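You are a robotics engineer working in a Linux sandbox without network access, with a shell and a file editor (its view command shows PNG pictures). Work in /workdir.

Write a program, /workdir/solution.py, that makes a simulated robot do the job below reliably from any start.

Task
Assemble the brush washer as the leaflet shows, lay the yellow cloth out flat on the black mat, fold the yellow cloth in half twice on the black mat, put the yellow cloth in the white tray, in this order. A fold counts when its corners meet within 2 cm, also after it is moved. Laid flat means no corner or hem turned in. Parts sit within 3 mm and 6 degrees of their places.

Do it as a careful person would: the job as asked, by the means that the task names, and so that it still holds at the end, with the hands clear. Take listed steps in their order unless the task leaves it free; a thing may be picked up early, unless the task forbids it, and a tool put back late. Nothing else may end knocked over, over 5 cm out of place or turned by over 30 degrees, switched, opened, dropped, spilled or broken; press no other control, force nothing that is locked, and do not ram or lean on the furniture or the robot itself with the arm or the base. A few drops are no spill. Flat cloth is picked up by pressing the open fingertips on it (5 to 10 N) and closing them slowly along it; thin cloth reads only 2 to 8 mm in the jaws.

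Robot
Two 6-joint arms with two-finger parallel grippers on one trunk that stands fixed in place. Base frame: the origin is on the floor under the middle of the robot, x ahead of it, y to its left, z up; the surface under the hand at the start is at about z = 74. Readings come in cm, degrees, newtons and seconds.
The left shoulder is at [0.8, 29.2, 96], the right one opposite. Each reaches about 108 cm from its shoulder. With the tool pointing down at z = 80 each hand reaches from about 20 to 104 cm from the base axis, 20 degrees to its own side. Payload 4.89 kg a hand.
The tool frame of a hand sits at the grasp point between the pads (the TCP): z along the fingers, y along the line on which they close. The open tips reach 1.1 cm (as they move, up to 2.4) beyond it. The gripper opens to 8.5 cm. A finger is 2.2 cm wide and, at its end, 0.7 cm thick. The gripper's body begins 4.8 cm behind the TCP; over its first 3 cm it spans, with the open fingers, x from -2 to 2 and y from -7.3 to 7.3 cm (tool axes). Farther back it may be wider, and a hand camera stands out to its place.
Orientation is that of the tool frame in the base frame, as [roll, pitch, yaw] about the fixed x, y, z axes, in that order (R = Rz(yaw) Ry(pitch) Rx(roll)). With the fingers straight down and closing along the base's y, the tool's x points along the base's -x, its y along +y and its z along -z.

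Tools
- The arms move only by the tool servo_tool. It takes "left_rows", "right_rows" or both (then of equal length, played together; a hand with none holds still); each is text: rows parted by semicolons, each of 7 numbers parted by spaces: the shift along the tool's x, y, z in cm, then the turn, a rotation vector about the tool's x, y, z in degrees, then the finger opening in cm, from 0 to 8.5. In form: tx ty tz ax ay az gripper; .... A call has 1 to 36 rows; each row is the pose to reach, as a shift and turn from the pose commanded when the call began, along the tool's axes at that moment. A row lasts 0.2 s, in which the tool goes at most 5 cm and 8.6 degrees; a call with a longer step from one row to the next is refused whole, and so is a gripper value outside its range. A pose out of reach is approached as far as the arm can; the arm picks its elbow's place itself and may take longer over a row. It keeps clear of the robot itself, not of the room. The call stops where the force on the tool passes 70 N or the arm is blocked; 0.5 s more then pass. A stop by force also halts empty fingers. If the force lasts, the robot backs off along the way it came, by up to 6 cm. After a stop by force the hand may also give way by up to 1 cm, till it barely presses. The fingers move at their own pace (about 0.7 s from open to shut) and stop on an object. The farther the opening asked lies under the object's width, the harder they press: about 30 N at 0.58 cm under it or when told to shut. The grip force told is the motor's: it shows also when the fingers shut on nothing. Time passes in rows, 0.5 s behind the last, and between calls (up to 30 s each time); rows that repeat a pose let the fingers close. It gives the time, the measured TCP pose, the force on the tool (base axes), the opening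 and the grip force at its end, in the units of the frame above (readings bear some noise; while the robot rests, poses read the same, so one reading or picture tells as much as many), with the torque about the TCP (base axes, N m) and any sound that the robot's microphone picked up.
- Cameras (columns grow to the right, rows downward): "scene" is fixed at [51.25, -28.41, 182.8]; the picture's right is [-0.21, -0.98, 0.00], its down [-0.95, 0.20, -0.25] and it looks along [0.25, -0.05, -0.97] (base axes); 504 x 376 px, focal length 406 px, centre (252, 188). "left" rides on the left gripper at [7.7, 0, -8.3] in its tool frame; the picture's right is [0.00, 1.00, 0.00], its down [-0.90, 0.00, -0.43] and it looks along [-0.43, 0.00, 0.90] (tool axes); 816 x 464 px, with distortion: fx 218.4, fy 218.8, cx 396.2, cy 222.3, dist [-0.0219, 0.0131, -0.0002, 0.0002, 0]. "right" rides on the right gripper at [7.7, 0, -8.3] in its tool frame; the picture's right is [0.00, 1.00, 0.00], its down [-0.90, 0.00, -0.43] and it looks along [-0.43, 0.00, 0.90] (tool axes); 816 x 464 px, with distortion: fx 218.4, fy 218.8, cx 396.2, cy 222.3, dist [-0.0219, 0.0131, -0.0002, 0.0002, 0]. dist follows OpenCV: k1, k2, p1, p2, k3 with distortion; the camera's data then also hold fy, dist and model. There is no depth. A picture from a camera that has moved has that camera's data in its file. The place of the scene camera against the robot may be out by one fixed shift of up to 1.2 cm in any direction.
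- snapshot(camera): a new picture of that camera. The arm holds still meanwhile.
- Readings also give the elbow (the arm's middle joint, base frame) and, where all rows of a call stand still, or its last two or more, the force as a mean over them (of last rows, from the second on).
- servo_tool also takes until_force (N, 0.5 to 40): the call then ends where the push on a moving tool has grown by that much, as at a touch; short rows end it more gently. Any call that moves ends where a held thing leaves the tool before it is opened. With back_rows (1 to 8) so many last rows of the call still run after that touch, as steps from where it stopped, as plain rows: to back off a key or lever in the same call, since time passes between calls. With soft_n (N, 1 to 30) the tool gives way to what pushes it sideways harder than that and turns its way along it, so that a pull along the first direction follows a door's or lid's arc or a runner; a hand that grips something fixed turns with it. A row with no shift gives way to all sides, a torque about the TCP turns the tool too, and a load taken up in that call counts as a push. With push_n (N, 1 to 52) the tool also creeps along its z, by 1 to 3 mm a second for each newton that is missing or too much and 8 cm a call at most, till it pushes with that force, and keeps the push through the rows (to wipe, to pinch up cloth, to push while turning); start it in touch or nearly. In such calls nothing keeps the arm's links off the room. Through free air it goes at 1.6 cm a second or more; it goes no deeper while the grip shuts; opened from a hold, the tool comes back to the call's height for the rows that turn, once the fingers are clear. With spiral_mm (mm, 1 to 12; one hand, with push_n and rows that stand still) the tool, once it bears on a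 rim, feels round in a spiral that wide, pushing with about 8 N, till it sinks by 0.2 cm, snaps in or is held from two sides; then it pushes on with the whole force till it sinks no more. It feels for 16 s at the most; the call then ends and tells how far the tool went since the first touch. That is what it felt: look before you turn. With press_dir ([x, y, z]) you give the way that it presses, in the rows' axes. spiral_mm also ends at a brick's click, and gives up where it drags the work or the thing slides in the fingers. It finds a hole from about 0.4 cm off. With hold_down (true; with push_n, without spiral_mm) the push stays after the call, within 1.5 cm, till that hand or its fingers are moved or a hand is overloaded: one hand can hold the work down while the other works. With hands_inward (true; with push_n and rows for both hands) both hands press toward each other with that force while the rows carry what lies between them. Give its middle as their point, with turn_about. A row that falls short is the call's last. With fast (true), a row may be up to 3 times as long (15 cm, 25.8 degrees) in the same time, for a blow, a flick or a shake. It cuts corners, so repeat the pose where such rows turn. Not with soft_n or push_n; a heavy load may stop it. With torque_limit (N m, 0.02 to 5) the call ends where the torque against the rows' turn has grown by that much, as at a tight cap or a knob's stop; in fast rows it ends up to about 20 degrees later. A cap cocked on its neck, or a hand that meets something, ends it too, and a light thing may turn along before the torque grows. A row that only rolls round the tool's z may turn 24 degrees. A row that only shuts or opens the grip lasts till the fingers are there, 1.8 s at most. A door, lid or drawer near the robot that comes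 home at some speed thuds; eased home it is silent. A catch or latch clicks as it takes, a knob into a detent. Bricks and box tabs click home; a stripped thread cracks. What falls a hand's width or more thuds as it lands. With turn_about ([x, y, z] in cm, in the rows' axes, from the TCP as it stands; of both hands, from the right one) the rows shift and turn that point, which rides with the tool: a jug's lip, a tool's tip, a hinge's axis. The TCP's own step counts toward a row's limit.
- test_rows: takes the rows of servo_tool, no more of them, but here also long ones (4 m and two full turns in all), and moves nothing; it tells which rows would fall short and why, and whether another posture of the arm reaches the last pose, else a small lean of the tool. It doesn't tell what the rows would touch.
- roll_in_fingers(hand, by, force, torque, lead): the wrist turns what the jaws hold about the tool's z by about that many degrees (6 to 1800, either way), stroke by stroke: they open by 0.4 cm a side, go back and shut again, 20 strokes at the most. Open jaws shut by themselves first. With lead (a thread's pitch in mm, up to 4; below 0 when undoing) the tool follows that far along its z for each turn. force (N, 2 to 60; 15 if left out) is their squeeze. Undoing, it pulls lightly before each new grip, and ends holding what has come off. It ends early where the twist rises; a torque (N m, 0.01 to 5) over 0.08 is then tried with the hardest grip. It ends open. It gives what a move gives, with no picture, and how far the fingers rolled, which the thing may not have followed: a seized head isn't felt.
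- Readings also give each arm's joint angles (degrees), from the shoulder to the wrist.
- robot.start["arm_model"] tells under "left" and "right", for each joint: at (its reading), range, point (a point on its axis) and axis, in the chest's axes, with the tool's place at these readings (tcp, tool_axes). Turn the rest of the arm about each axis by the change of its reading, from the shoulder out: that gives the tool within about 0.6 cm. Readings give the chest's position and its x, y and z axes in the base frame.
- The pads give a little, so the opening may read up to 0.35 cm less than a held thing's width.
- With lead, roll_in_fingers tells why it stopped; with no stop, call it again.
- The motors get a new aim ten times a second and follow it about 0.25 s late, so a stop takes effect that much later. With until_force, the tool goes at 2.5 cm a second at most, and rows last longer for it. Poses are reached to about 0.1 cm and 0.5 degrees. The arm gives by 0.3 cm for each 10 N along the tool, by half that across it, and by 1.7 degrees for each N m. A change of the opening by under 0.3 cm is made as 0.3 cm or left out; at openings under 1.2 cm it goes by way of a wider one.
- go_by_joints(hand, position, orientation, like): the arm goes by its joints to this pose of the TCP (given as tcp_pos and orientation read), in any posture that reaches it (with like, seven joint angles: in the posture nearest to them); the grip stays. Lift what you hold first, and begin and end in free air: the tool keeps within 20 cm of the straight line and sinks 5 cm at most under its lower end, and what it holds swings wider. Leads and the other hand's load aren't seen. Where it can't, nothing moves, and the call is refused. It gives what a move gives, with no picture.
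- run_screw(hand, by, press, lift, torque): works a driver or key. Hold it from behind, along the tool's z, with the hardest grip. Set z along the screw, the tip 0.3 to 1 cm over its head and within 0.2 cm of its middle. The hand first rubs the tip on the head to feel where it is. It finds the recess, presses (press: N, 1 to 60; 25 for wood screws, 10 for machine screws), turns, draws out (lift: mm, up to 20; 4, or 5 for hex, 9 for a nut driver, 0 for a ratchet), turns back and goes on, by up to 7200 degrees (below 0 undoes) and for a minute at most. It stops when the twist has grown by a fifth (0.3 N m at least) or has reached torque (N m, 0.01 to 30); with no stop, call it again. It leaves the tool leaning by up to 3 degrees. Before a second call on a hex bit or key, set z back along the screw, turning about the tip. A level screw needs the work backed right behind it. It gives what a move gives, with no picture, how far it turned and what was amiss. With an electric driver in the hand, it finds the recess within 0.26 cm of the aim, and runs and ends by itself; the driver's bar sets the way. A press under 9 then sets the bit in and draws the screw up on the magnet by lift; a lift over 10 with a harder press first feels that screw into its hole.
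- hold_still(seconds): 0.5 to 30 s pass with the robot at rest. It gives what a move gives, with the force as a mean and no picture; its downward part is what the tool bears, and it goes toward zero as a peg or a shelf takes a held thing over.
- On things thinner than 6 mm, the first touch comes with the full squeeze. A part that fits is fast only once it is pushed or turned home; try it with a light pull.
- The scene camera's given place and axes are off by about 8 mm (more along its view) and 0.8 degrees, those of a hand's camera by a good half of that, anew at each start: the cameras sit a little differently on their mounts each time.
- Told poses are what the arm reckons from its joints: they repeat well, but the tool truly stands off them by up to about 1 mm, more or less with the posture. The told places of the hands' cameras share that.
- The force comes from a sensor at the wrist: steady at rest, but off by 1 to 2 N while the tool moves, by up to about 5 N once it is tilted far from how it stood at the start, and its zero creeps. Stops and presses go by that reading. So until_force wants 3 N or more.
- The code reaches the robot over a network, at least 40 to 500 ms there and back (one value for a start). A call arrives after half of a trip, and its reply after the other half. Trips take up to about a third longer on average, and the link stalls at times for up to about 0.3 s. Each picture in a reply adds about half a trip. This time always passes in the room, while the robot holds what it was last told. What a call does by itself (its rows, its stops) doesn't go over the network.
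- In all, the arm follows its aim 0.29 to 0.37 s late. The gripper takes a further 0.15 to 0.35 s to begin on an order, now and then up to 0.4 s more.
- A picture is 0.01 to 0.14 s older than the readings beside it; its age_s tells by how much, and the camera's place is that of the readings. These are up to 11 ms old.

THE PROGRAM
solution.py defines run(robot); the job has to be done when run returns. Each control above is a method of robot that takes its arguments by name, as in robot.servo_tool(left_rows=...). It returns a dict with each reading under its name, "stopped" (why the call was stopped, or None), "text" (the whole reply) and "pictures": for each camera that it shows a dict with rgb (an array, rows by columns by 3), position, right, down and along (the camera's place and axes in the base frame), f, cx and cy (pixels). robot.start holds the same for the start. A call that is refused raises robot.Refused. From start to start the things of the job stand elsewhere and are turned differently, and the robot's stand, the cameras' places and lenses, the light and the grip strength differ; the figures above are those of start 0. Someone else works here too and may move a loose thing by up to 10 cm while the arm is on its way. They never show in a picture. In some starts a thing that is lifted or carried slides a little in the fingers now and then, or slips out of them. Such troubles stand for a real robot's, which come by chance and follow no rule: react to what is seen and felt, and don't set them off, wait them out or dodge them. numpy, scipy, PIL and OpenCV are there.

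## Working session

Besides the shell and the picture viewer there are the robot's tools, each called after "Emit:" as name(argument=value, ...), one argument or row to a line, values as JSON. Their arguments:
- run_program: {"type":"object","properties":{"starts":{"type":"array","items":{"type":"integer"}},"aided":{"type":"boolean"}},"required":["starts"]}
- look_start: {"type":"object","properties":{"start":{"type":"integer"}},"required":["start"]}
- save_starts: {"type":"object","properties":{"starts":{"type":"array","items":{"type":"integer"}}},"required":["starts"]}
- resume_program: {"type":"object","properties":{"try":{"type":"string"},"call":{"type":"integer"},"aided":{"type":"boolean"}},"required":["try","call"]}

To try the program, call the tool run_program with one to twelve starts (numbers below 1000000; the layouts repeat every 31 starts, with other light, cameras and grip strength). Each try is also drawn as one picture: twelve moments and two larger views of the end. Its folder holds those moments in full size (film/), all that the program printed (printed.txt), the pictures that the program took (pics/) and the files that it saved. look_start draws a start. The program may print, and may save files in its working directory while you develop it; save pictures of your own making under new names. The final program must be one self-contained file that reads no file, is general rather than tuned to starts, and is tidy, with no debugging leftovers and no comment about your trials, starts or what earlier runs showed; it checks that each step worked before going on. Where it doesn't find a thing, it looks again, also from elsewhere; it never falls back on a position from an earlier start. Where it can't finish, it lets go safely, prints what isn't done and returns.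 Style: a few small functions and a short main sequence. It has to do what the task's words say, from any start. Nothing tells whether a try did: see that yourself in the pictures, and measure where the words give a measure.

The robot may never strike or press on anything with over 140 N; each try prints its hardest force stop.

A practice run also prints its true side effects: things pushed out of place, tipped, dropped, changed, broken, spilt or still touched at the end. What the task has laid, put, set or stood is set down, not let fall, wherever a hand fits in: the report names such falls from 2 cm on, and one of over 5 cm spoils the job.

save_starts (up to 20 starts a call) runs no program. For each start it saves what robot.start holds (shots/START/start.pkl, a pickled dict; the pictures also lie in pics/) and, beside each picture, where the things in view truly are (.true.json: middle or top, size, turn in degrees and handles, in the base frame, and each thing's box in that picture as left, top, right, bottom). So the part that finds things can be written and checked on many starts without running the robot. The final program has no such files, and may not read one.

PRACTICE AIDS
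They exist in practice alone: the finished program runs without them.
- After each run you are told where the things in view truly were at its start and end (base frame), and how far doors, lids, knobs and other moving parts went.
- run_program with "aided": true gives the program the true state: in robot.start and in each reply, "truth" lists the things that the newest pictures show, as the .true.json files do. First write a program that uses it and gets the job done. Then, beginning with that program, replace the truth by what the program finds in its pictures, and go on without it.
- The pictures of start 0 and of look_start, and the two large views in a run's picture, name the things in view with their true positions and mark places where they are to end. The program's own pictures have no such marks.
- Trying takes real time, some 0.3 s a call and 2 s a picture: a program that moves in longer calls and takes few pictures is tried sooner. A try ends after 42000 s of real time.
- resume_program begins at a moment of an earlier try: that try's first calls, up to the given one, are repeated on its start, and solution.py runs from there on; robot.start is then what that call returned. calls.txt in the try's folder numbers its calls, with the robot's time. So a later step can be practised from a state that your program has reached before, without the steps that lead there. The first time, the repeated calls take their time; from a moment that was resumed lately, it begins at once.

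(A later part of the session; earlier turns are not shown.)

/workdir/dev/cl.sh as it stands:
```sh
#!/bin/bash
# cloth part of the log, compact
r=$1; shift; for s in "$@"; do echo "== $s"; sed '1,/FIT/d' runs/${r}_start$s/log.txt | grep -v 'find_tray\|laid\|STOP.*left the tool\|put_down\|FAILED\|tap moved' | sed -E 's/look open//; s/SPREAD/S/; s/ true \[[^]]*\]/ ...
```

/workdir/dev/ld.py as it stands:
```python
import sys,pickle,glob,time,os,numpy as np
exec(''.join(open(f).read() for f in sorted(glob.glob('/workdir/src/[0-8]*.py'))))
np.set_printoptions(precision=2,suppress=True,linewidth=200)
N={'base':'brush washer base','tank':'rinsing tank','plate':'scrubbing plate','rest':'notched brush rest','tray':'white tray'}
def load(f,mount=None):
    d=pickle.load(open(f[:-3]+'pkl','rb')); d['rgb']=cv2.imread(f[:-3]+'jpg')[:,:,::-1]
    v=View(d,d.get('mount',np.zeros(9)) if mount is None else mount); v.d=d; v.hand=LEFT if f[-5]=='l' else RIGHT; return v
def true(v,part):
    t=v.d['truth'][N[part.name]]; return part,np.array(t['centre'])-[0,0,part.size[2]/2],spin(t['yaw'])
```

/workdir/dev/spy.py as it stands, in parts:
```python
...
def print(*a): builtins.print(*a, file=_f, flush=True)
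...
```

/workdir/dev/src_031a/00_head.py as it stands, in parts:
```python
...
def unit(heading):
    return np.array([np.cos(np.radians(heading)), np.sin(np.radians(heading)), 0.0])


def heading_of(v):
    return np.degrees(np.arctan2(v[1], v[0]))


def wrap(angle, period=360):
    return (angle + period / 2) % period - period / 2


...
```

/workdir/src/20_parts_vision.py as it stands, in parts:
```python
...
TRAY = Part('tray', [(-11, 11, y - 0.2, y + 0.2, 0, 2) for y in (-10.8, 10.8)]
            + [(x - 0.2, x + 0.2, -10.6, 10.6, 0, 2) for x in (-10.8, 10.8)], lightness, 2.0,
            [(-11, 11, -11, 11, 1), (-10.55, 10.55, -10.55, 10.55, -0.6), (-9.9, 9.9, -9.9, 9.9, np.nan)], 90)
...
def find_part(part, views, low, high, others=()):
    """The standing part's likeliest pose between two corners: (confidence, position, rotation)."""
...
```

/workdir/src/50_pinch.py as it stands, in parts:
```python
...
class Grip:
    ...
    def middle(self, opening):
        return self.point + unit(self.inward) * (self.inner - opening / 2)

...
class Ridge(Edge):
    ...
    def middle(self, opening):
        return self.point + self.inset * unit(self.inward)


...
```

```bash
cd /workdir && for s in 42 43 46 47 48 49 57 58 59 60 39 54; do echo "=== $s"; sed '/FIT/q' runs/032_start$s/log.txt | cut -c1-200 | grep -v "plan\|__init__" | grep "FAIL\|Trying\|FIT\|insert\|inspect\|CRASH\|search\|stand" ; done
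```

```text
=== 42
#36 t87 inspect base[-0.03 -0.01  0.  ] -0.5 t0 b0.96 b0.95 b0.96
#48 t113 insert rim-1.18 end-1.11
#54 t126 inspect base[ 0.01 -0.01  0.  ] -0.5 t0 t0.99 b0.84 b0.88 seat-t0.69
#56 t130 pick FAILED the plate has moved
Trying again: the plate has moved
#62 t143 inspect base[0.   0.01 0.  ] -0.3 t0 p0.29 b0.90 b0.90 seat-t0.66 seat-p0.39
#66 t154 search plate[-0.04 -0.03  0.  ] 0.0 t0
#70 t166 inspect base[0.01 0.01 0.  ] -0.5 t0 b0.88 b0.88 seat-t0.68
Trying again: stopped in row 10 (left hand): the held thing left the tool; the commanded pose is now the measured one
#82 t189 inspect base[ 0.01 -0.    0.  ] -0.5 t0 p0.72 b0.88 b0.88 seat-t0.69 seat-p0.39
#86 t200 search plate[ 0.03 -0.02  0.  ] -1.0 t0
#90 t212 inspect base[0.01 0.02 0.  ] -0.5 t0 b0.91 b0.90 seat-t0.67
#102 t241 insert rim-4.00 end-3.93
#108 t254 inspect base[0.01 0.01 0.  ] -0.5 t0 p0.76 b0.89 b0.89 seat-t0.67 seat-p0.60
#121 t297 insert rim-0.10 end-0.94
#127 t313 inspect base[-0.01 -0.    0.  ] 0.0 t0 r0.83 b0.87 b0.89 seat-t0.69 seat-p0.59 seat-r0.70
t313 FIT tank[-0.    0.07  0.  ] 0 t0 plate[0.1  0.07 0.1 ] 0 t0 rest[-0.03  0.06  0.15] 0 t0
=== 43
#36 t88 inspect base[-0.1   0.01  0.  ] 0.2 t0 b0.89 b0.93 b0.95
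#49 t120 insert FAILED the tank did not go home
Trying again: the tank did not go home
#59 t142 inspect base[-0.07 -0.04  0.  ] 0.2 t0 t0.93 b0.95 b0.95 seat-t0.37
#67 t165 search tank[ 0.01  0.07 -0.1 ] 0.5 t2
#71 t176 inspect base[-0.11 -0.04  0.  ] 0.3 t0 b0.92 b0.92
#84 t213 insert rim-0.20 end-1.38
#90 t227 inspect base[-0.07 -0.01  0.  ] 0.4 t0 t0.93 b0.89 b0.91 seat-t0.69
#102 t254 insert rim-4.01 end-3.96
#108 t265 inspect base[-0.07 -0.01  0.  ] 0.4 t0 p0.78 b0.90 b0.90 seat-t0.67 seat-p0.61
#120 t292 insert rim-1.02 end-0.95
#126 t306 inspect base[-0.04 -0.06  0.  ] 0.4 t0 r0.82 b0.88 b0.92 seat-t0.67 seat-p0.61 seat-r0.66
t306 FIT tank[ 0.02 -0.03  0.  ] 0 t0 plate[ 0.02 -0.18  0.1 ] 0 t0 rest[-0.08 -0.08  0.15] 1 t0
=== 46
#36 t82 inspect base[0.11 0.05 0.  ] 0.2 t0 b0.99 b0.96 b0.96
#49 t109 insert rim-0.02 end-1.17
#55 t122 inspect base[0.16 0.   0.  ] 0.3 t0 t0.94 b0.86 b0.90 seat-t0.62
#68 t150 insert rim-0.00 end-3.93
#74 t163 inspect base[ 0.16 -0.02  0.  ] 0.5 t0 p0.62 b0.89 b0.90 seat-t0.59 seat-p0.51
#86 t185 insert rim-0.99 end-0.92
#92 t196 inspect base[ 0.08 -0.01  0.  ] 0.5 t0 r0.74 b0.84 b0.85 seat-t0.57 seat-p0.52 seat-r0.58
t196 FIT tank[0. 0. 0.] 0 t0 plate[-0.1  0.   0.1] 0 t0 rest[-0.03  0.1   0.15] 1 t0
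=== 47
#36 t83 inspect base[-0.04  0.02  0.  ] -0.3 t0 b0.96 b0.93 b0.94
#48 t108 insert rim-1.21 end-1.16
#54 t122 inspect base[0.02 0.02 0.  ] 0.2 t0 t0.96 b0.89 b0.91 seat-t0.69
#66 t146 insert rim-3.98 end-3.92
#72 t158 inspect base[-0.03  0.02  0.  ] 0.2 t0 p0.77 b0.87 b0.88 seat-t0.67 seat-p0.60
#84 t181 insert rim-1.01 end-0.94
#90 t194 inspect base[-0.    0.02  0.  ] 0.2 t0 r0.76 b0.85 b0.85 seat-t0.70 seat-p0.63 seat-r0.66
t194 FIT tank[ 0.1  -0.03  0.  ] 0 t0 plate[ 0.2  -0.03  0.1 ] 0 t0 rest[-0.03  0.06  0.15] 0 t0
=== 48
#36 t86 inspect base[ 0. -0.  0.] 0.2 t0 b0.90 b0.94 b0.95
#38 t92 pick FAILED the tank has moved
Trying again: the tank has moved
#44 t104 inspect base[-0.03  0.01  0.  ] 0.3 t0 t0.22 b0.94 b0.95 seat-t0.37
#52 t127 search tank[-0.04 -0.03  0.  ] 0.3 t0
#56 t138 inspect base[-0.01 -0.01  0.  ] 0.2 t0 b0.95 b0.94
#69 t170 insert rim-0.02 end-1.32
#75 t184 inspect base[-0.01  0.03  0.  ] -0.4 t0 t0.98 b0.86 b0.84 seat-t0.61
#88 t216 insert FAILED the plate did not go home
Trying again: the plate did not go home
#98 t238 inspect base[-0.07  0.07  0.  ] 0.0 t0 p0.73 b0.53 b0.40 b0.34 b0.24 b0.81 b0.82 seat-t0.63 seat-p0.36
#102 t249 search plate[-0.03  0.05  0.  ] -0.2 t0
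#106 t260 inspect base[-0.07  0.07  0.  ] 0.2 t0 b0.81 b0.81 seat-t0.63
#119 t295 insert rim-4.01 end-3.92
#125 t311 inspect base[-0.07  0.02  0.  ] 0.0 t0 p0.65 b0.84 b0.86 seat-t0.59 seat-p0.51
Trying again: stopped in row 18 (left hand): the held thing left the tool; the commanded pose is now the measured one
#137 t340 inspect base[-0.07  0.06  0.  ] 0.0 t0 r0.79 b0.84 b0.83 seat-t0.60 seat-p0.51 seat-r0.42
#145 t366 search rest[-0.09  0.05 -0.05] 0.4 t0
#149 t377 inspect base[-0.07  0.07  0.  ] 0.2 t0 b0.81 b0.81 seat-t0.62 seat-p0.51
#162 t402 insert rim-0.15 end-1.01
#168 t416 inspect base[-0.02  0.01  0.  ] 0.0 t0 r0.79 b0.77 b0.83 seat-t0.59 seat-p0.51 seat-r0.61
t416 FIT tank[0.1 0.  0. ] 0 t0 plate[0.1 0.  0.1] 0 t0 rest[0.07 0.1  0.15] 0 t0
=== 49
#36 t92 inspect base[ 0.03 -0.02  0.  ] -0.5 t0 b0.86 b0.86 b0.87
#48 t119 insert rim-1.19 end-1.13
#54 t135 inspect base[ 0.05 -0.03  0.  ] 0.4 t0 t0.96 b0.91 b0.91 seat-t0.62
#66 t166 insert rim-4.01 end-3.94
#72 t181 inspect base[ 0.01 -0.06  0.  ] 0.2 t0 p0.78 b0.91 b0.91 seat-t0.60 seat-p0.55
Trying again: stopped in row 5 (right hand): the held thing left the tool; the commanded pose is now the measured one
#84 t209 inspect base[-0.   -0.07  0.  ] 0.4 t0 r0.76 b0.90 b0.90 seat-t0.59 seat-p0.61 seat-r0.37
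#92 t236 search rest[-0.    0.04 -0.05] -0.6 t0
#96 t248 inspect base[-0.   -0.04  0.  ] 0.4 t0 b0.90 b0.90 seat-t0.60 seat-p0.57
#108 t275 insert rim-1.00 end-0.91
#114 t290 inspect base[ 0.06 -0.07  0.  ] -0.1 t0 r0.80 b0.89 b0.93 seat-t0.63 seat-p0.56 seat-r0.61
t290 FIT tank[0.02 0.11 0.  ] 0 t0 plate[0.02 0.11 0.1 ] 0 t0 rest[-0.01  0.13  0.15] 0 t0
=== 57
#36 t102 inspect base[-0.01  0.11  0.  ] 0.0 t0 b0.99 b0.98 b0.97
#48 t133 insert rim-1.20 end-1.22
#54 t148 inspect base[0.04 0.04 0.  ] 0.3 t0 t0.92 b0.86 b0.87 seat-t0.63
#66 t180 insert rim-4.02 end-3.95
#72 t195 inspect base[0.04 0.07 0.  ] -0.2 t0 p0.74 b0.88 b0.91 seat-t0.61 seat-p0.54
#84 t224 insert rim-0.99 end-0.91
#90 t242 inspect base[0.07 0.11 0.  ] -0.2 t0 r0.78 b0.82 b0.83 seat-t0.63 seat-p0.53 seat-r0.63
t242 FIT tank[-0.05  0.11  0.  ] 0 t0 plate[-0.12  0.18  0.1 ] 0 t0 rest[-0.01  0.01  0.15] 0 t0
=== 58
#36 t84 inspect base[-0.08  0.    0.  ] -0.3 t0 b0.96 b0.97 b0.97
#49 t125 insert rim-0.14 end-1.60
#55 t136 inspect base[-0.08  0.06  0.  ] -0.3 t0 t0.95 b0.81 b0.87 seat-t0.67
#67 t161 insert rim-4.00 end-3.91
#73 t174 inspect base[-0.08  0.03  0.  ] -0.1 t0 p0.74 b0.81 b0.83 seat-t0.62 seat-p0.58
Trying again: stopped in row 23 (right hand): the held thing left the tool; the commanded pose is now the measured one
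#85 t203 inspect base[-0.08  0.06  0.  ] -0.1 t0 r0.77 b0.88 b0.86 seat-t0.66 seat-p0.61 seat-r0.43
#93 t229 search rest[-0.03  0.03  0.  ] 48.0 t90
#97 t241 inspect base[-0.08  0.09  0.  ] -0.1 t0 b0.89 b0.87 seat-t0.65 seat-p0.60
#105 t260 stand_up FAILED stopped in row 7 (right hand): the held thing left the tool; the commanded pose is now the measured one
Trying again: stopped in row 7 (right hand): the held thing left the tool; the commanded pose is now the measured one
#109 t270 inspect base[-0.08  0.04  0.  ] -0.1 t0 r1.00 b0.80 b0.83 seat-t0.64 seat-p0.60 seat-r0.38
#117 t296 search rest[-0.07  0.02  0.  ] 74.9 t90
#121 t307 inspect base[-0.08  0.06  0.  ] -0.1 t0 b0.86 b0.86 seat-t0.67 seat-p0.61
#131 t333 stand_up 
#135 t344 inspect base[-0.07  0.07  0.  ] -0.1 t0 r1.00 b0.88 b0.88 seat-t0.65 seat-p0.61 seat-r0.42
#143 t368 search rest[-0.1   0.03 -0.05] 0.4 t0
#147 t379 inspect base[-0.1   0.06  0.  ] -0.1 t0 b0.85 b0.86 seat-t0.64 seat-p0.61
#159 t403 insert rim-1.01 end-0.95
#165 t416 inspect base[-0.07  0.16  0.  ] 0.2 t0 r0.84 b0.82 b0.87 seat-t0.65 seat-p0.58 seat-r0.66
t416 FIT tank[-0.1  -0.04  0.  ] 0 t0 plate[-0.1  -0.14  0.1 ] 0 t0 rest[-0.03 -0.04  0.15] 0 t0
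=== 59
#36 t92 inspect base[0.04 0.1  0.  ] -0.3 t0 b0.94 b0.97 b0.97
#48 t120 insert rim-1.15 end-1.11
#54 t135 inspect base[-0.06  0.07  0.  ] -0.5 t0 t0.92 b0.95 b0.95 seat-t0.66
#67 t166 insert rim-0.00 end-3.92
#73 t180 inspect base[-0.05  0.06  0.  ] -0.5 t0 p0.78 b0.91 b0.91 seat-t0.63 seat-p0.54
#85 t206 insert rim-1.00 end-0.91
#91 t222 inspect base[-0.06  0.06  0.  ] -0.5 t0 r0.81 b0.88 b0.88 seat-t0.63 seat-p0.54 seat-r0.66
t222 FIT tank[0.02 0.   0.  ] -1 t0 plate[0.02 0.   0.1 ] -1 t0 rest[-0.01 -0.07  0.15] 0 t0
=== 60
#36 t94 inspect base[-0.07  0.02  0.  ] 0.0 t0 b0.90 b0.92 b0.92
#48 t121 insert rim-1.21 end-1.13
#54 t136 inspect base[-0.03  0.04  0.  ] -0.2 t0 t0.93 b0.88 b0.86 seat-t0.64
#66 t166 insert rim-3.98 end-3.94
#72 t181 inspect base[-0.12 -0.02  0.  ] -0.2 t0 p0.62 b0.88 b0.89 seat-t0.60 seat-p0.53
Trying again: stopped in row 5 (right hand): the held thing left the tool; the commanded pose is now the measured one
#84 t210 inspect base[-0.12  0.03  0.  ] -0.2 t0 r0.80 b0.87 b0.85 seat-t0.64 seat-p0.56 seat-r0.42
#92 t236 search rest[-0.1   0.11 -0.05] -0.4 t0
#96 t248 inspect base[-0.12  0.03  0.  ] -0.2 t0 b0.87 b0.87 seat-t0.63 seat-p0.57
#108 t275 insert rim-0.99 end-0.91
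#114 t290 inspect base[-0.11 -0.01  0.  ] 0.2 t0 r0.84 b0.88 b0.88 seat-t0.62 seat-p0.54 seat-r0.63
t290 FIT tank[0. 0. 0.] 0 t0 plate[-0.1  0.   0.1] 0 t0 rest[-0.03 -0.    0.15] 0 t0
=== 39
#26 t60 pick FAILED the fingers met something at the base
Trying again: the fingers met something at the base
#32 t70 search base[ 0.01 -0.01  0.  ] -0.1 t0
#36 t81 inspect base[ 0.06 -0.    0.  ] -0.4 t0 b0.96 b0.94 b0.93
#48 t104 insert rim-1.20 end-1.12
#54 t117 inspect base[ 0.06 -0.1   0.  ] -0.4 t0 t0.97 b0.88 b0.88 seat-t0.67
#66 t142 insert rim-3.98 end-3.90
#72 t153 inspect base[ 0.02 -0.1   0.  ] -0.4 t0 p0.71 b0.87 b0.89 seat-t0.66 seat-p0.58
#85 t187 insert rim-0.98 end-0.91
#91 t204 inspect base[-0.05 -0.08  0.  ] -0.4 t0 r0.81 b0.85 b0.86 seat-t0.67 seat-p0.62 seat-r0.64
t204 FIT tank[-0.05  0.    0.  ] 0 t0 plate[-0.05  0.    0.1 ] 0 t0 rest[-0.01 -0.05  0.15] 0 t0
=== 54
#36 t82 inspect base[-0.07 -0.15  0.  ] -0.5 t0 b0.88 b0.99 b0.99
#48 t108 insert rim-1.19 end-1.12
#54 t119 inspect base[ 0.   -0.21  0.  ] 0.3 t0 t0.98 b0.85 b0.87 seat-t0.69
#66 t146 insert rim-3.99 end-3.95
#72 t158 inspect base[ 0.01 -0.21  0.  ] 0.3 t0 p0.79 b0.90 b0.90 seat-t0.67 seat-p0.62
#85 t192 insert rim-1.01 end-0.94
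#91 t206 inspect base[-0.02 -0.16  0.  ] 0.2 t0 r0.73 b0.70 b0.84 seat-t0.68 seat-p0.58 seat-r0.66
t206 FIT tank[ 0.02 -0.    0.  ] 0 t0 plate[ 0.02 -0.    0.1 ] 0 t0 rest[-0.08 -0.    0.15] 1 t0
```

```bash
cd /workdir && for s in 42 43 46 47 48 49; do dev/cl.sh 032 $s | sed '/white tray was not found/,$d'; done
```

```text
== 42
#129 0.32 0.32 z [0.3 0.1 0.1 0.1]|~P r w0.23 c2[-0.8 0.7 -0.7]|~P l w0.23 c3[0. -0.1 -0.]|~spread 
#156 0.99 0.99 [29. 29.2 29.4 29.4] miss [0.1 0.3 0.5 1.2] z [0.1 0.6 0.1 1.3] [0 1 2 3]|~iron 
#163 0.99 1.00 [28.9 29. 29.8 29.7] miss [0.1 0.1 0.5 0.3] z [0.1 0.6 0.1 1.] [0 1 2 3]|~P l w0.23 
 r w0.23 
#183 0.51 0.51 [30. 14.8 29.1 14.8] z [0.8 0.6 0.2 0.6] |~P r w0.30 
Trying again: the fingers did not catch every layer
#197 0.48 0.48 [29.8 14.6 26.2 14.7] z [0.8 0.6 0.3 0.6] |~P r w0.46 
(2.7/2.4)(3.1/3.1)#218 ridge w0.46 slack 6.0
#226 0.26 0.25 [15. 14.6 14.6 14.9] z [0.2 1.4 1.2 0.1] S 1.6 xy 1.3 x[0.6 0. -0.5 -0.2] y[0.5 -0.2 -0.1 -0.2]
#232 0.26 0.25 [15.1 14.8 14.6 14.4] z [0.2 1.1 0.8 0.1] S 1.2 xy 0.9 x[0.4 0.2 -0.2 -0.4] y[0.4 -0.1 -0.1 -0.1]|~pat 
#237 0.26 0.25 [15. 14.8 14.6 14.5] z [0.2 1. 0.8 0.1] S 1.1 xy 1.0 x[0.5 0.2 -0.2 -0.4] y[0.3 -0.2 -0.2 -0.1]
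== 43
#130 0.27 0.27 z [0.1 0.1 0.1 0.2]|~P r w0.17 c3[0.2 0.1 0.4]|~fetch 
#146 0.36 0.35 z [0.1 2.7 0.1 1.1]|~P l w0.44 c3[0.8 0.1 1.3]|~P r w0.00 c2[-0. 1.8 -1.5]|~P r w0.20 c2[-0.1 0.1 0.4]|~spread 
#184 0.98 1.01 [29.5 29.5 29.5 29.7] miss [0.1 0.6 0.3 0.9] z [0.1 1.1 0.6 1.] [0 1 2 3]|~iron |~iron 
#196 1.00 1.01 [29.4 29.2 29.7 29.8] miss [0.1 0.2 0.2 0.7] z [0.1 1. 0.6 0.5] [0 1 2 3]
#200 unroll 
#202 1.00 1.02 [29.6 29.1 29.9 30.] miss [0.1 0.2 0.2 0.5] z [0.1 1. 0.6 0.3] [0 1 2 3]|~P l w0.24 
 r w0.24 
#220 0.50 0.51 [30.1 14.8 29.3 14.9] z [0.8 1.2 0.1 0.6] |~P r w0.27 
Trying again: the fingers did not catch every layer
#234 0.48 0.48 [29.9 14.2 26.7 14.9] z [0.8 1.2 0.1 0.6] |~P r w0.44 
Trying again: the fingers did not catch both hems in one crease
#261 0.46 0.46 [24.6 14.9 28.4 15.2] z [0.8 1.2 0.1 0.7] 
The fold is not neat; the cloth is opened again.|~P l w0.20 c0[1.3 -1.3 -0.8] c3[0.7 -3.6 -1.4]|~P r w0.24 c1[0. 0.8 -1.] c2[0.4 5.2 -1.6]|~spread peel
#289 0.97 0.99 [29.9 29.9 29. 28.9] miss [0.8 0.5 3. 0.5] z [0.6 0.1 1.8 1.3] [3 2 1 0]|~iron |~iron 
#301 0.97 0.99 [29.1 29.2 29.6 29.3] miss [0.1 0.3 3.2 0.5] z [0.3 0.1 1.6 1.3] [3 2 1 0]|~iron 
#308 0.98 1.00 [29.1 29.2 29.6 29.2] miss [-0.1 0.3 0.7 0.6] z [0.3 0.1 0.3 1.3] [3 2 1 0]
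#312 unroll |~iron 
#319 0.99 1.01 [28.8 29.8 29.7 29.] miss [-0.1 0.2 0.6 0.1] z [0.4 0.1 0.6 1.] [3 2 1 0]|~P l w0.27 
 r w0.24 
#337 0.52 0.51 [30.2 14.7 29.2 14.7] z [0.1 0.3 0.2 0.7] |~P r w0.31 
(2.1/2.7)(2.5/3.2)(2.9/3.8)#358 ridge w0.48 slack 6.1
#366 0.27 0.26 [14.8 14.7 15.1 15.1] z [0.4 0.8 0.8 0.1] S 1.7 xy 1.5 x[-0.4 -0.5 -0.1 1.] y[-0.4 0. 0.2 0.2]
#372 0.26 0.26 [15.1 15. 14.9 14.4] z [0.5 0.8 0.9 0.1] S 1.1 xy 0.9 x[0. -0.4 0. 0.4] y[-0.4 -0. 0.2 0.3]|~pat 
#377 0.27 0.26 [15. 14.9 15. 14.9] z [0.5 0.7 0.7 0.1] S 1.4 xy 1.3 x[-0.2 -0.5 -0. 0.8] y[-0.5 0. 0.2 0.2]
== 46
#94 0.34 0.36 z [1. 0.1 0.4 0.2]|~P r w0.26 c3[0.2 -0. 0.2]|~fetch 
#109 0.46 0.45 z [0.1 0.9 0.1 0.6]|~P l w0.26 c3[0.2 -0.1 1.3] 
 r w0.16 c2[0.4 -0.1 0.]|~spread 
#128 0.98 1.00 [29.4 29.1 29.3 30.] miss [0.2 0.3 1.1 1.6] z [0.1 1. 1. 1.] [0 1 2 3]|~iron |~iron 
#140 0.99 1.02 [29.5 29.3 29.5 29.9] miss [0.3 0.3 -0.5 0.9] z [0.1 1. 1.3 0.1] [0 1 2 3]
#144 unroll 
#148 1.00 1.02 [29.7 29.3 29.7 30.] miss [0.4 0.3 -0.3 0.6] z [0.1 1. 1.3 0.4] [0 1 2 3]
#152 unroll 
#156 1.00 1.02 [29.7 29.3 29.7 29.8] miss [0.2 0.3 -0.3 0.4] z [0.1 1. 1.3 0.5] [0 1 2 3]|~P l w0.19 
 r w0.26 
#176 0.51 0.51 [30.1 14.7 29.5 15.1] z [0.8 1.5 0.1 0.6] |~P r w0.00 
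Trying again: the fingers did not catch every layer
#191 0.50 0.50 [29.8 14.7 28. 14.8] z [0.9 1.6 0.1 0.7] |~P r w0.35 
(1.9/2.7)(2.4/3.2)(3.0/4.0)#211 ridge w0.35 slack 8.1
#219 0.29 0.28 [15.3 15.9 15.4 16.1] z [0.1 1.5 0.1 0.2] S 4.3 xy 4.3 x[1.9 -1.3 -2.1 1.6] y[-0.5 0.4 1. -1.]
#225 0.29 0.28 [15.9 16.2 15.3 15.4] z [0.1 1.6 0.1 0.3] S 3.7 xy 3.7 x[1.2 -1. -1.7 1.5] y[-0.4 0.4 0.9 -0.9]|~pat 
#230 0.29 0.28 [15.8 16.2 15.3 15.5] z [0.1 1.6 0.1 0.3] S 3.7 xy 3.7 x[1.2 -1. -1.7 1.5] y[-0.5 0.5 0.9 -1.]
The fold is not neat; the cloth is opened again.|~P r w0.26 c1[-0.2 1. -0.8] c3[-1.3 1.6 -1.2] c0[-1.4 2.1 -1.4] c2[-0.7 4.3 -1.2]
#251 0.78 0.79 z [0.1 0.7 0.1 0.9]|~P l w0.26 c0[0.2 0.1 0.2]|~P r w0.26 c1[2.4 1.1 -0.7]|~spread 
#280 0.97 0.99 [29.8 29.9 28.7 29.3] miss [0.9 0.4 3.4 -0.1] z [0.9 0.1 1.6 0.1] [3 2 1 0]|~iron |~iron 
#294 0.99 1.01 [29.6 29.6 29.4 29.6] miss [0.6 0.2 1.5 0.2] z [0.8 0.1 2.9 0.1] [3 2 1 0]
#298 unroll |~iron 
#307 1.00 1.02 [30. 29.3 29.3 29.7] miss [0.5 0.2 0.4 0.2] z [0.9 0.1 0.2 0.1] [3 2 1 0]|~P l w0.29 
 r w0.26 
#328 0.50 0.51 [29.8 14.8 29.8 14.4] z [0.4 0.2 0.2 1.2] |~P r w0.35 
(2.7/3.1)(3.0/3.6)#346 ridge w0.35 slack 5.3
#354 0.28 0.27 [16.1 14.5 14.5 16.7] z [0.4 0.5 0.2 0.1] S 4.6 xy 4.6 x[1.1 -2.3 -0.4 1.6] y[0.9 -1.6 -0. 0.8]
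#360 0.27 0.26 [15.9 15. 14.6 15.1] z [0.8 0.1 0.2 0.1] S 3.3 xy 3.3 x[0.7 -1.2 -0.5 1.2] y[0.9 -1.4 -0.3 0.8]|~pat 
#365 0.27 0.26 [15.9 15. 14.6 15.1] z [0.7 0.2 0.1 0.1] S 3.4 xy 3.4 x[0.6 -1.3 -0.6 1.2] y[1. -1.4 -0.3 0.9]
== 47
#94 0.35 0.35 z [0.1 0.1 0.1 0.2]|~P r w0.20 c3[0.2 -0. 0.]|~fetch 
#109 0.46 0.47 z [0.4 0.9 0.1 0.6]|~P l w0.24 c3[0.2 -0.1 1.2] 
 r w0.00 c2[0.3 -1.8 -1.]|~P r w0.20 c2[0.1 -0. 0.4]|~spread 
#141 0.98 1.02 [29.7 29.4 29.4 30.2] miss [0.3 0.5 0.4 1.6] z [0.1 1.1 1.1 1.1] [0 1 2 3]|~iron 
#148 0.99 1.02 [29.7 29.3 29.6 30.2] miss [0.3 0.4 0.3 1.] z [0.1 1.1 1.1 0.2] [0 1 2 3]
#152 unroll 
#154 1.00 1.03 [29.9 29.2 29.7 30.3] miss [0.3 0.4 0.4 0.6] z [0.1 1.1 1. 0.5] [0 1 2 3]
#158 unroll 
#162 1.00 1.03 [29.8 29.2 29.8 30.2] miss [0.2 0.3 0.4 0.5] z [0.1 1.2 1. 0.5] [0 1 2 3]|~P l w0.27 
 r w0.27 
#180 0.50 0.52 [30.1 15.1 29.7 14.8] z [0.9 1.3 0.1 0.6] |~P r w0.44 
(2.2/3.0)(2.8/3.6)#198 ridge w0.48 slack 6.2
#206 0.26 0.26 [15. 14.9 14.9 15.1] z [0.1 2.2 0.8 0.1] S 2.2 xy 1.0 x[0.3 0.2 -0.5 -0.1] y[0.5 -0.3 -0.1 -0.]
#212 0.26 0.26 [14.9 14.9 15. 15.] z [0.1 2.3 0.8 0.1] S 2.3 xy 0.8 x[0.1 0.3 -0.4 -0.1] y[0.4 -0.2 -0.2 0.]|~pat 
#217 0.26 0.26 [14.9 15. 15. 14.9] z [0.1 1.7 0.6 0.1] S 1.7 xy 0.8 x[0.3 0.3 -0.3 -0.2] y[0.3 -0.1 -0.3 0.]
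== 48
#172 0.29 0.30 z [0.1 0.1 0.1 0.1]|~P r w0.24 c3[-0. 0.2 0.1]|~fetch 
#186 0.44 0.44 z [0.1 2.4 0.2 0.5]|~P l w0.24 c3[0.3 0.1 1.1]|~P r w0.16 c2[-0. 0.3 0.7]|~spread 
#214 0.97 1.01 [29.4 29.4 29.4 29.9] miss [0.3 0.4 0.1 1.6] z [0.1 1.1 1.6 1.] [0 1 2 3]|~iron 
#221 0.97 1.01 [29.4 29.3 29.5 30.] miss [0.4 0.3 0.2 0.9] z [0.1 1.1 1.6 0.2] [0 1 2 3]
#225 unroll 
#227 0.98 1.02 [29.6 29.4 29.4 30.] miss [0.2 0.5 0. 0.4] z [0.1 1.1 1.6 0.6] [0 1 2 3]|~P l w0.24 
 r w0.24 
#245 0.50 0.52 [30.2 14.8 29.3 15.] z [0.5 1.2 0.1 0.5] |~P r w0.43 
(2.2/2.9)(2.8/3.5)#264 ridge w0.49 slack 6.2
#272 0.27 0.26 [15. 14.8 14.8 14.8] z [0.3 2.1 0.9 0.1] S 2.1 xy 1.1 x[0.3 0.2 -0.4 -0.2] y[0.6 -0.3 -0.1 -0.3]
#278 0.26 0.26 [14.8 14.8 14.9 14.8] z [0.3 2.1 1. 0.1] S 2.1 xy 0.8 x[0.2 0.3 -0.2 -0.3] y[0.4 -0.2 -0.1 -0.2]|~pat 
#283 0.26 0.26 [14.8 14.8 14.9 14.8] z [0.3 1.9 0.9 0.1] S 1.9 xy 0.8 x[0.3 0.2 -0.1 -0.3] y[0.4 -0.1 -0. -0.2]
== 49
#116 0.26 0.26 z [0.1 0.1 0.1 0.2]|~P r w0.12 c3[-0. -0.1 0.5]|~P r w0.35 c3[-0.1 -0. 1.8]|~fetch 
#144 0.33 0.32 z [0.1 2.8 0.1 1.8]|~P r w0.25 c2[0.8 0.1 0.1]|~P l w0.35 c3[2.9 -2.4 0.9]|~spread 
#172 0.66 0.68 z [0.1 0.7 1.9 0.1]|~P l w0.20 c0[0.1 0.1 0.] 
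 r w0.35 c3[-2.5 -0.7 1.5]|~spread 
#192 0.84 0.86 [29.2 21.6 29.7 30.] miss [0.7 0.7 0.8 1.] z [0.7 1.7 0.9 0.1] [1 2 3 0]|~P l w0.25 c1[-0.3 0. 1.6] 
 r w0.20 c0[0.6 0.1 -0.]|~spread 
#213 0.97 1.00 [29.7 29.4 29. 29.8] miss [0.5 1.1 0.2 1.] z [1.8 0.3 0.7 0.6] [2 3 0 1]|~iron |~iron 
#225 0.98 1.00 [29.3 29.1 29.4 29.6] miss [0.2 0.2 0.5 0.4] z [1.7 0.2 0.4 0.6] [2 3 0 1]|~P l w0.28 
 r w0.25 
#244 0.50 0.51 [29.5 15. 29.5 14.8] z [0.6 0.1 1.9 0.9] |~P r w0.33 
(1.6/3.3)(2.1/4.0)(2.5/4.4)(3.0/5.0)#266 ridge w0.45 slack 6.4
#274 0.26 0.26 [15.2 14.9 14.7 14.6] z [1.1 0.6 0.1 1.2] S 1.3 xy 0.8 x[-0.3 -0.3 0.4 0.3] y[-0.2 -0.1 0.1 0.2]
#280 0.26 0.25 [15.5 15.1 14.6 14.] z [0.9 0.4 0.1 1.2] S 1.1 xy 0.8 x[-0.3 -0.3 0.3 0.4] y[-0.2 -0.1 0. 0.2]|~pat 
#285 0.26 0.25 [15.1 14.9 14.8 14.4] z [0.9 0.5 0.1 1.] S 1.1 xy 0.9 x[-0.4 -0.4 0.4 0.4] y[-0.1 -0.2 0. 0.2]
```

```bash
cd /workdir && cat > dev/t_tray2.py <<'E'
exec(open('/workdir/dev/ld.py').read())
for d in sorted(glob.glob('/workdir/runs/032_start*')):
    fs=sorted(glob.glob(d+'/*_findtray_r.jpg'))
    out=[]
    for k in (0,3):
        vs=[load(f) for f in fs[k:k+3]]
        if len(vs)<3: continue
        t=None
        for v in vs: t=v.d['truth'].get('white tray',t)
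        mat=np.array([83.8 if d.endswith('54') else 78.8,-32.7,74.2]); middle=mat+(0,-36,0)
        t0=time.time(); c,p,r=find_part(TRAY,vs,middle[:2]-(16,10),middle[:2]+(16,12))
        out.append('%.2f %s %.1f (%.1fs)'%(c,(p-t['centre'])[:2],wrap(heading_of(r.apply(unit(0)))-t['yaw'],90),time.time()-t0))
    print(d[-7:],*out)
E
python3 dev/t_tray2.py
```

```text
start39 0.67 [-0.03 -0.45] -0.6 (2.7s) 0.66 [-0.03 -0.42] -0.6 (2.4s)
start42 0.68 [-0.18 -0.37] 0.0 (3.2s) 0.68 [-0.15 -0.37] 0.0 (3.0s)
start43 0.71 [ 0.37 -0.05] 0.0 (3.0s) 0.71 [ 0.37 -0.05] 0.0 (2.8s)
start46 0.61 [ 0.15 -0.42] 0.4 (2.3s) 0.61 [ 0.12 -0.42] 0.4 (2.1s)
start47 0.56 [ 0.05 -0.2 ] -0.1 (1.4s) 0.57 [ 0.07 -0.25] -0.1 (2.2s)
start48 0.63 [-0.05 -0.35] -0.1 (2.5s) 0.63 [-0.05 -0.35] -0.1 (2.5s)
start49 0.59 [0.4 0. ] -0.4 (2.4s) 0.58 [0.4 0. ] -0.4 (2.2s)
start54 0.72 [ 0.07 -0.52] 0.0 (2.5s) 0.73 [ 0.07 -0.52] 0.0 (2.5s)
start57 0.64 [ 0.05 -0.3 ] -0.1 (3.3s) 0.65 [ 0.07 -0.3 ] -0.1 (3.4s)
start58 0.62 [0.05 0.08] -0.4 (2.4s) 0.62 [0.05 0.05] -0.4 (2.1s)
start59 0.36 [1.9 9. ] 0.6 (2.3s) 0.35 [8.07 9.55] 13.0 (2.0s)
start60 0.62 [-0.03 -0.2 ] -0.1 (2.3s) 0.63 [-0.03 -0.22] -0.1 (1.9s)
```

```bash
cd /workdir && for s in 57 58 59 60 39 54; do dev/cl.sh 032 $s | sed '/white tray was not found/,$d'; done; ls runs/032_start59/*findtray*jpg | head -4; cat dev/pics.py
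```

```text
== 57
#92 0.32 0.32 z [0.1 0.1 0.1 0.2]|~P r w0.20 c3[0.3 0.2 0.2]|~fetch 
#106 0.39 0.39 z [0.1 2.4 0.1 0.2]|~P l w0.25 c3[2. -1. 1.1]|~P r w0.20 c2[-0. 0.1 1.2]|~spread 
#134 0.98 1.01 [29.1 29.4 29.6 29.8] miss [0.4 0.3 0.5 1.4] z [0.1 1.1 2. 1.2] [0 1 2 3]|~iron 
#143 0.99 1.02 [29.2 29.3 29.8 29.9] miss [0.4 0.3 0.4 0.9] z [0.1 1.1 1.9 0.2] [0 1 2 3]
#147 unroll 
#151 1.00 1.02 [29.4 29.3 29.8 29.9] miss [0.5 0.3 0.4 0.3] z [0.1 1.1 1.9 0.7] [0 1 2 3]|~P l w0.28 
 r w0.28 
#169 0.49 0.52 [29.6 14.8 29.6 15.] z [0.6 1.4 0.1 0.5] |~P r w0.20 
Trying again: the fingers did not catch every layer
#184 0.47 0.47 [29.5 14.8 26.2 14.] z [0.6 1.5 0.1 0.4] 
The fold is not neat; the cloth is opened again.|~P l w0.25 c0[0.4 -0.1 -0.3] c3[0.2 -4.2 -1.2] 
 r w0.28 c1[-0.4 1.2 -1.1] c2[-0. 5.1 -1.7]|~spread peel
#203 0.97 0.98 [29.8 28.9 29.1 29.7] miss [0.8 0.5 3.6 0.7] z [0.5 0.1 0.8 2.7] [3 2 1 0]|~iron |~iron |~iron 
#220 1.00 1.02 [29.7 29.7 29.5 29.5] miss [0.5 0.5 0.8 -0.4] z [0.4 0.1 1.1 1.6] [3 2 1 0]
#224 unroll 
#226 1.00 1.02 [29.8 29.7 29.7 29.5] miss [0.4 0.5 1.4 -0.3] z [0.5 0.1 1.4 1.4] [3 2 1 0]|~P l w0.28 
 r w0.28 
#244 0.50 0.51 [29.8 14.4 29.8 14.9] z [0.1 0.9 1.1 0.6] |~P r w0.28 
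Trying again: the fingers did not catch every layer
#259 0.48 0.48 [29.7 14.3 26. 15.2] z [0.1 1.1 1.4 0.6] |~P r w0.25 
Trying again: the fingers did not catch every layer
#274 0.48 0.48 [29.6 14.5 26.1 15.4] z [0.1 1.1 1.4 0.6] |~P r w0.33 
(2.3/4.2)(2.8/4.9)#292 ridge w0.33 slack 5.9
#300 0.27 0.26 [15.3 14.4 14.5 16.4] z [0.6 1.1 1.5 0.1] S 2.5 xy 2.5 x[-1.1 -0.5 0.3 1.3] y[0.4 -0.6 -0.8 0.9]
#306 0.27 0.26 [15.4 14.7 14.5 15.3] z [0.5 1.1 1.5 0.1] S 2.1 xy 1.7 x[-0.7 -0.4 0.3 0.7] y[0.4 -0.5 -0.7 0.8]|~pat 
#311 0.27 0.26 [15.4 14.6 14.5 15.5] z [0.5 0.6 1.1 0.1] S 1.8 xy 1.6 x[-0.8 -0.2 0.2 0.8] y[0.3 -0.4 -0.7 0.7]
== 58
#167 0.33 0.33 z [0.3 0.1 0.3 0.1]|~P r w0.17 c2[0.9 -0.1 1.1]|~P l w0.24 c3[0.4 0. 0.1]|~spread 
#196 0.99 1.01 [29.5 29.4 29.3 29.8] miss [0. 0.7 0.1 1.7] z [0.2 1.1 0.6 1.4] [0 1 2 3]|~iron |~iron 
#208 0.99 1.01 [29.4 29.1 29.8 29.4] miss [-0.1 -0.2 0.6 1.9] z [0.2 1.1 0.1 1.2] [0 1 2 3]|~iron |~iron 
#220 0.99 1.01 [29.3 29.4 29.9 29.3] miss [-0.1 -0.2 0.7 0.9] z [0.2 1.1 0.1 0.3] [0 1 2 3]
#224 unroll 
#228 unroll 
#230 0.99 1.02 [29.5 29.1 29.9 29.6] miss [0.2 -0.3 0.4 0.6] z [0.2 1.1 0.2 0.8] [0 1 2 3]|~P l w0.00 
 r w0.24 
Trying again: the fingers did not catch every layer
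#248 0.93 0.96 [29.1 27.4 30.1 28.5] miss [0.2 -0.1 0.5 0.9] z [0.1 1.1 0.2 0.8] [0 1 2 3]|~P l w0.17 c0[0. -0.1 0.4] 
 r w0.17 c3[0.4 -0.1 1.1]|~spread 
#269 0.99 1.02 [29.8 30. 29.1 29.4] miss [0.2 0.6 0.6 -0.2] z [1. 0.3 1.1 1.8] [1 2 3 0]|~iron |~iron 
#281 1.00 1.02 [29.7 29.9 29.3 29.4] miss [0.2 0.5 0.3 -0.2] z [1. 0.3 0.9 1.8] [1 2 3 0]|~P l w0.24 
 r w0.24 
#302 0.51 0.51 [30.2 14.9 29.1 14.6] z [0.1 1.2 0.9 0.6] |~P r w0.29 
Trying again: the fingers did not catch every layer
#317 0.48 0.48 [29.8 14.1 26.2 15.3] z [0.1 1.2 1. 0.6] |~P r w0.43 
(2.6/3.0)(3.1/3.7)#335 ridge w0.43 slack 6.2
#343 0.26 0.26 [14.8 14.7 15. 14.9] z [0.3 0.1 1.3 0.9] S 1.4 xy 1.0 x[-0.2 0.6 -0.1 -0.4] y[-0. 0.2 -0. -0.1]
#349 0.27 0.26 [15. 14.9 15. 14.6] z [0.3 0.1 1.4 1.] S 1.3 xy 0.7 x[-0.3 0.1 0.4 -0.1] y[0.1 0.2 0. -0.3]|~pat 
#354 0.27 0.26 [15. 14.9 15. 14.6] z [0.3 0.1 1.3 1.] S 1.2 xy 0.6 x[-0.3 0.1 0.3 -0.1] y[0.1 0.2 0. -0.3]
== 59
#93 0.32 0.33 z [0.1 0.1 0.1 0.2]|~P r w0.22 c3[0.2 -0.1 0.1]|~fetch 
#108 0.46 0.46 z [0.7 1.8 0.1 0.7]|~P l w0.22 c3[0.3 -0.1 1.2] 
 r w0.15 c2[0.1 -0.2 -0.]|~spread 
#127 0.99 1.01 [29.5 29.2 29.5 30.1] miss [0.3 0.3 1.2 1.9] z [0.1 1.2 1.2 1.1] [0 1 2 3]|~iron |~iron 
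#139 1.00 1.02 [29.4 29.6 29.8 29.7] miss [0.2 0.3 -0.3 0.8] z [0.1 1.2 1.3 0.2] [0 1 2 3]
#143 unroll 
#145 1.00 1.03 [29.5 29.5 30. 29.8] miss [0.1 0.2 -0.3 0.6] z [0.1 1.2 1.3 0.6] [0 1 2 3]
#149 unroll 
#151 1.00 1.03 [29.8 29.5 29.9 29.8] miss [0.1 0.3 -0.4 0.5] z [0.1 1.2 1.3 0.6] [0 1 2 3]|~P l w0.30 
 r w0.30 
#169 0.51 0.52 [30. 15. 29.8 14.7] z [0.8 1.6 0.1 0.6] |~P r w0.30 
Trying again: the fingers did not catch every layer
#186 0.47 0.48 [29.8 14.4 26.1 14.8] z [0.8 1.6 0.1 0.6] |~P r w0.22 
Trying again: the fingers did not catch every layer
#201 0.48 0.48 [29.6 14.7 26.3 15.] z [0.8 1.6 0.1 0.6] |~P r w0.33 
(3.5/4.0)#217 ridge w0.41 slack 5.4
#225 0.25 0.26 [15.1 14.6 14.7 15.] z [0.1 2.3 0.3 0.1] S 2.3 xy 1.3 x[0.6 0.4 -0.6 -0.4] y[0.3 -0.1 0.2 -0.5]
#231 0.26 0.26 [15. 14.5 15. 15.1] z [0.1 2.6 0.2 0.1] S 2.6 xy 0.9 x[0.3 0.4 -0.5 -0.3] y[0.3 -0. 0.2 -0.4]|~pat 
#236 0.26 0.26 [15.1 14.7 15. 14.9] z [0.1 2.1 0.1 0.1] S 2.3 xy 1.2 x[0.5 0.4 -0.6 -0.4] y[0.2 0.2 0.2 -0.6]
== 60
#118 0.31 0.32 z [0.1 0.1 0.1 0.2]|~P r w0.26 c3[0.2 0. 0.6]|~fetch 
#134 0.45 0.46 z [0.1 0.8 0.1 0.7]|~P l w0.26 c3[0.2 0.1 1.5] 
 r w0.00 c2[0. -1.8 -1.5]|~P r w0.19 c2[0.2 0. 0.4]|~spread 
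#168 0.98 1.01 [29.4 29.6 29.7 29.7] miss [0.6 0.4 0.4 1.5] z [0.1 1. 1.8 1.] [0 1 2 3]|~iron |~iron 
#180 0.99 1.02 [29.4 29.6 29.7 29.6] miss [0.6 0.3 0.6 0.7] z [0.1 1. 1.8 0.2] [0 1 2 3]
#184 unroll |~iron 
#193 unroll 
#195 1.00 1.03 [29.5 29.5 29.9 29.9] miss [0.3 0.3 0.2 0.3] z [0.1 1.1 1.2 0.7] [0 1 2 3]|~P l w0.29 
 r w0.29 
#213 0.50 0.52 [30.1 15. 29.5 14.9] z [0.5 1.1 0.1 0.4] |~P r w0.32 
(2.6/3.3)(3.0/3.8)#232 ridge w0.45 slack 6.1
#240 0.27 0.26 [15. 14.8 14.8 14.9] z [0.3 1.9 0.7 0.1] S 1.9 xy 0.9 x[0.5 0.2 -0.4 -0.3] y[0.2 -0. 0.1 -0.2]
#246 0.26 0.26 [15.1 14.8 14.8 14.8] z [0.3 2.1 0.7 0.1] S 2.0 xy 0.6 x[0.2 0.2 -0.1 -0.2] y[0.1 -0.1 0. -0.2]|~pat 
#251 0.26 0.26 [15. 14.8 14.8 14.8] z [0.2 1.8 0.6 0.1] S 1.8 xy 0.7 x[0.3 0.1 -0.2 -0.3] y[0.1 0.1 0. -0.2]
== 39
#95 0.30 0.30 z [0.5 0.1 0.1 0.2]|~P r w0.24 c3[0.2 0. 0.5]|~fetch 
#110 0.44 0.45 z [0.1 1.7 0.1 0.6]|~P l w0.24 c3[0.4 -0.2 1.2]|~P r w0.15 c2[0.3 -0.1 0.2]|~spread 
#136 0.96 0.99 [30.2 29.5 27.8 29.9] miss [0.5 0.6 0.3 1.5] z [0.2 1.1 0.5 1.] [0 1 2 3]|~iron |~iron 
#150 1.00 1.01 [29.9 29.3 29.3 29.7] miss [0.2 0.3 0.3 0.6] z [0.2 1. 0.3 0.3] [0 1 2 3]
#154 unroll 
#158 1.00 1.02 [29.9 29.2 29.4 29.8] miss [0.1 0.3 0.1 0.3] z [0.2 1. 0.3 0.7] [0 1 2 3]|~P l w0.28 
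 r w0.28 
#178 0.50 0.52 [30. 14.9 29.7 15.] z [1.1 1.2 0.1 0.6] |~P r w0.28 
Trying again: the fingers did not catch every layer
#193 0.49 0.48 [29.8 14.7 26.4 14.7] z [1.1 1.2 0.1 0.6] |~P r w0.36 
(2.0/2.6)(2.5/3.1)(3.0/3.7)#213 ridge w0.48 slack 5.9
#221 0.26 0.26 [15.1 14.8 14.8 14.9] z [0.1 1.8 1. 0.1] S 1.8 xy 1.0 x[0.6 0.1 -0.4 -0.2] y[0.2 0.1 0.1 -0.3]
#227 0.26 0.26 [15.3 14.8 15. 14.7] z [0.1 2. 1.4 0.4] S 1.9 xy 0.8 x[0. 0.4 -0.2 -0.2] y[0.3 0.2 -0.1 -0.3]|~pat 
#232 0.26 0.26 [15.3 14.9 15.1 14.6] z [0.1 1.7 1. 0.2] S 1.7 xy 0.7 x[0.1 0.4 -0.2 -0.2] y[0.2 0.2 -0.1 -0.2]
== 54
#93 0.34 0.34 z [0.1 0.1 0.1 0.2]|~P r w0.22 c3[0. 0. 0.9]|~fetch 
#108 0.38 0.38 z [0.1 0.2 0.1 0.8]|~P l w0.25 c3[0.2 -0.2 0.7]|~P r w0.25 c2[2.3 -0.6 0.1]|~spread 
#134 0.96 0.97 [29.8 29.1 28.7 29.9] miss [0.1 0.5 2.3 1.7] z [0.1 1.1 2.7 1.2] [0 1 2 3]|~iron |~iron 
#148 0.98 0.92 [29.7 26.4 29. 27.5] miss [0. 0.1 -0.4 1.] z [0.1 1.1 1.8 0.3] [0 1 2 3]
#152 unroll 
#156 0.99 0.81 z [0.1 1.1 1.2 0.8]|~P r w0.22 c0[1.6 1. -0.7]|~fetch 
#174 0.88 0.82 z [0.1 1.1 1.2 0.8]|~P l w0.14 c0[1.2 2.7 0.6]|~P r w0.14 c3[0.3 0.1 2.4]|~spread 
#203 0.97 1.00 [29.5 30.3 28.5 28.9] miss [0.3 0.2 0.6 -0.2] z [0.9 1. 0.9 0.8] [1 2 3 0]|~iron 
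#210 0.98 1.00 [29.5 30.2 28.8 29.] miss [0.2 0.2 0.4 -0.1] z [0.9 0.9 0.7 0.7] [1 2 3 0]|~P l w0.29 
 r w0.29 
#231 0.50 0.52 [29.8 14.9 29.7 15.1] z [0.1 1.2 1.6 0.7] |~P r w0.47 
(3.4/3.0)#249 ridge w0.43 slack 5.8
#257 0.27 0.26 [15. 15. 14.9 14.9] z [0.2 0.1 2. 0.8] S 2.6 xy 1.7 x[-0.2 1. -0.6 -0.3] y[-0.1 0.3 -0.3 -0.1]
#263 0.26 0.26 [15.3 15.1 14.7 14.5] z [0.2 0.1 1.4 0.8] S 2.0 xy 1.5 x[-0.2 0.9 -0.5 -0.3] y[-0.1 0.3 -0.1 -0.2]|~pat 
#268 0.26 0.26 [15.1 15. 14.8 14.8] z [0.2 0.1 1.4 0.8] S 2.0 xy 1.6 x[-0.2 1.1 -0.4 -0.3] y[-0.1 0.3 -0.1 -0.2]
runs/032_start59/058_findtray_r.jpg
runs/032_start59/059_findtray_r.jpg
runs/032_start59/060_findtray_r.jpg
runs/032_start59/062_findtray_r.jpg
import sys,glob,cv2,numpy as np,os
# pics.py cols file-globs... ; crop rows 60..330, cols 230..560 (env C=x0,x1,y0,y1, K=scale)
x0,x1,y0,y1=map(int,os.environ.get('C','250,550,90,330').split(',')); K=float(os.environ.get('K',1)); ims=[]
for g in sys.argv[2:]:
    last=g.endswith('$'); fs=sorted(glob.glob(g.rstrip('$')))
    for f in fs[-1:] if last else fs:
        im=cv2.resize(cv2.imread(f)[y0:y1,x0:x1],None,fx=K,fy=K,interpolation=cv2.INTER_CUBIC if K>1 else cv2.INTER_AREA); cv2.putText(im,f.split('start')[1][:-4],(3,12),0,0.4,(0,255,0),1); ims.append(im)
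c=int(sys.argv[1])
while len(ims)%c: ims.append(ims[0]*0)
cv2.imwrite('viz/a.png',np.vstack([np.hstack(ims[k:k+c]) for k in range(0,len(ims),c)]))
```

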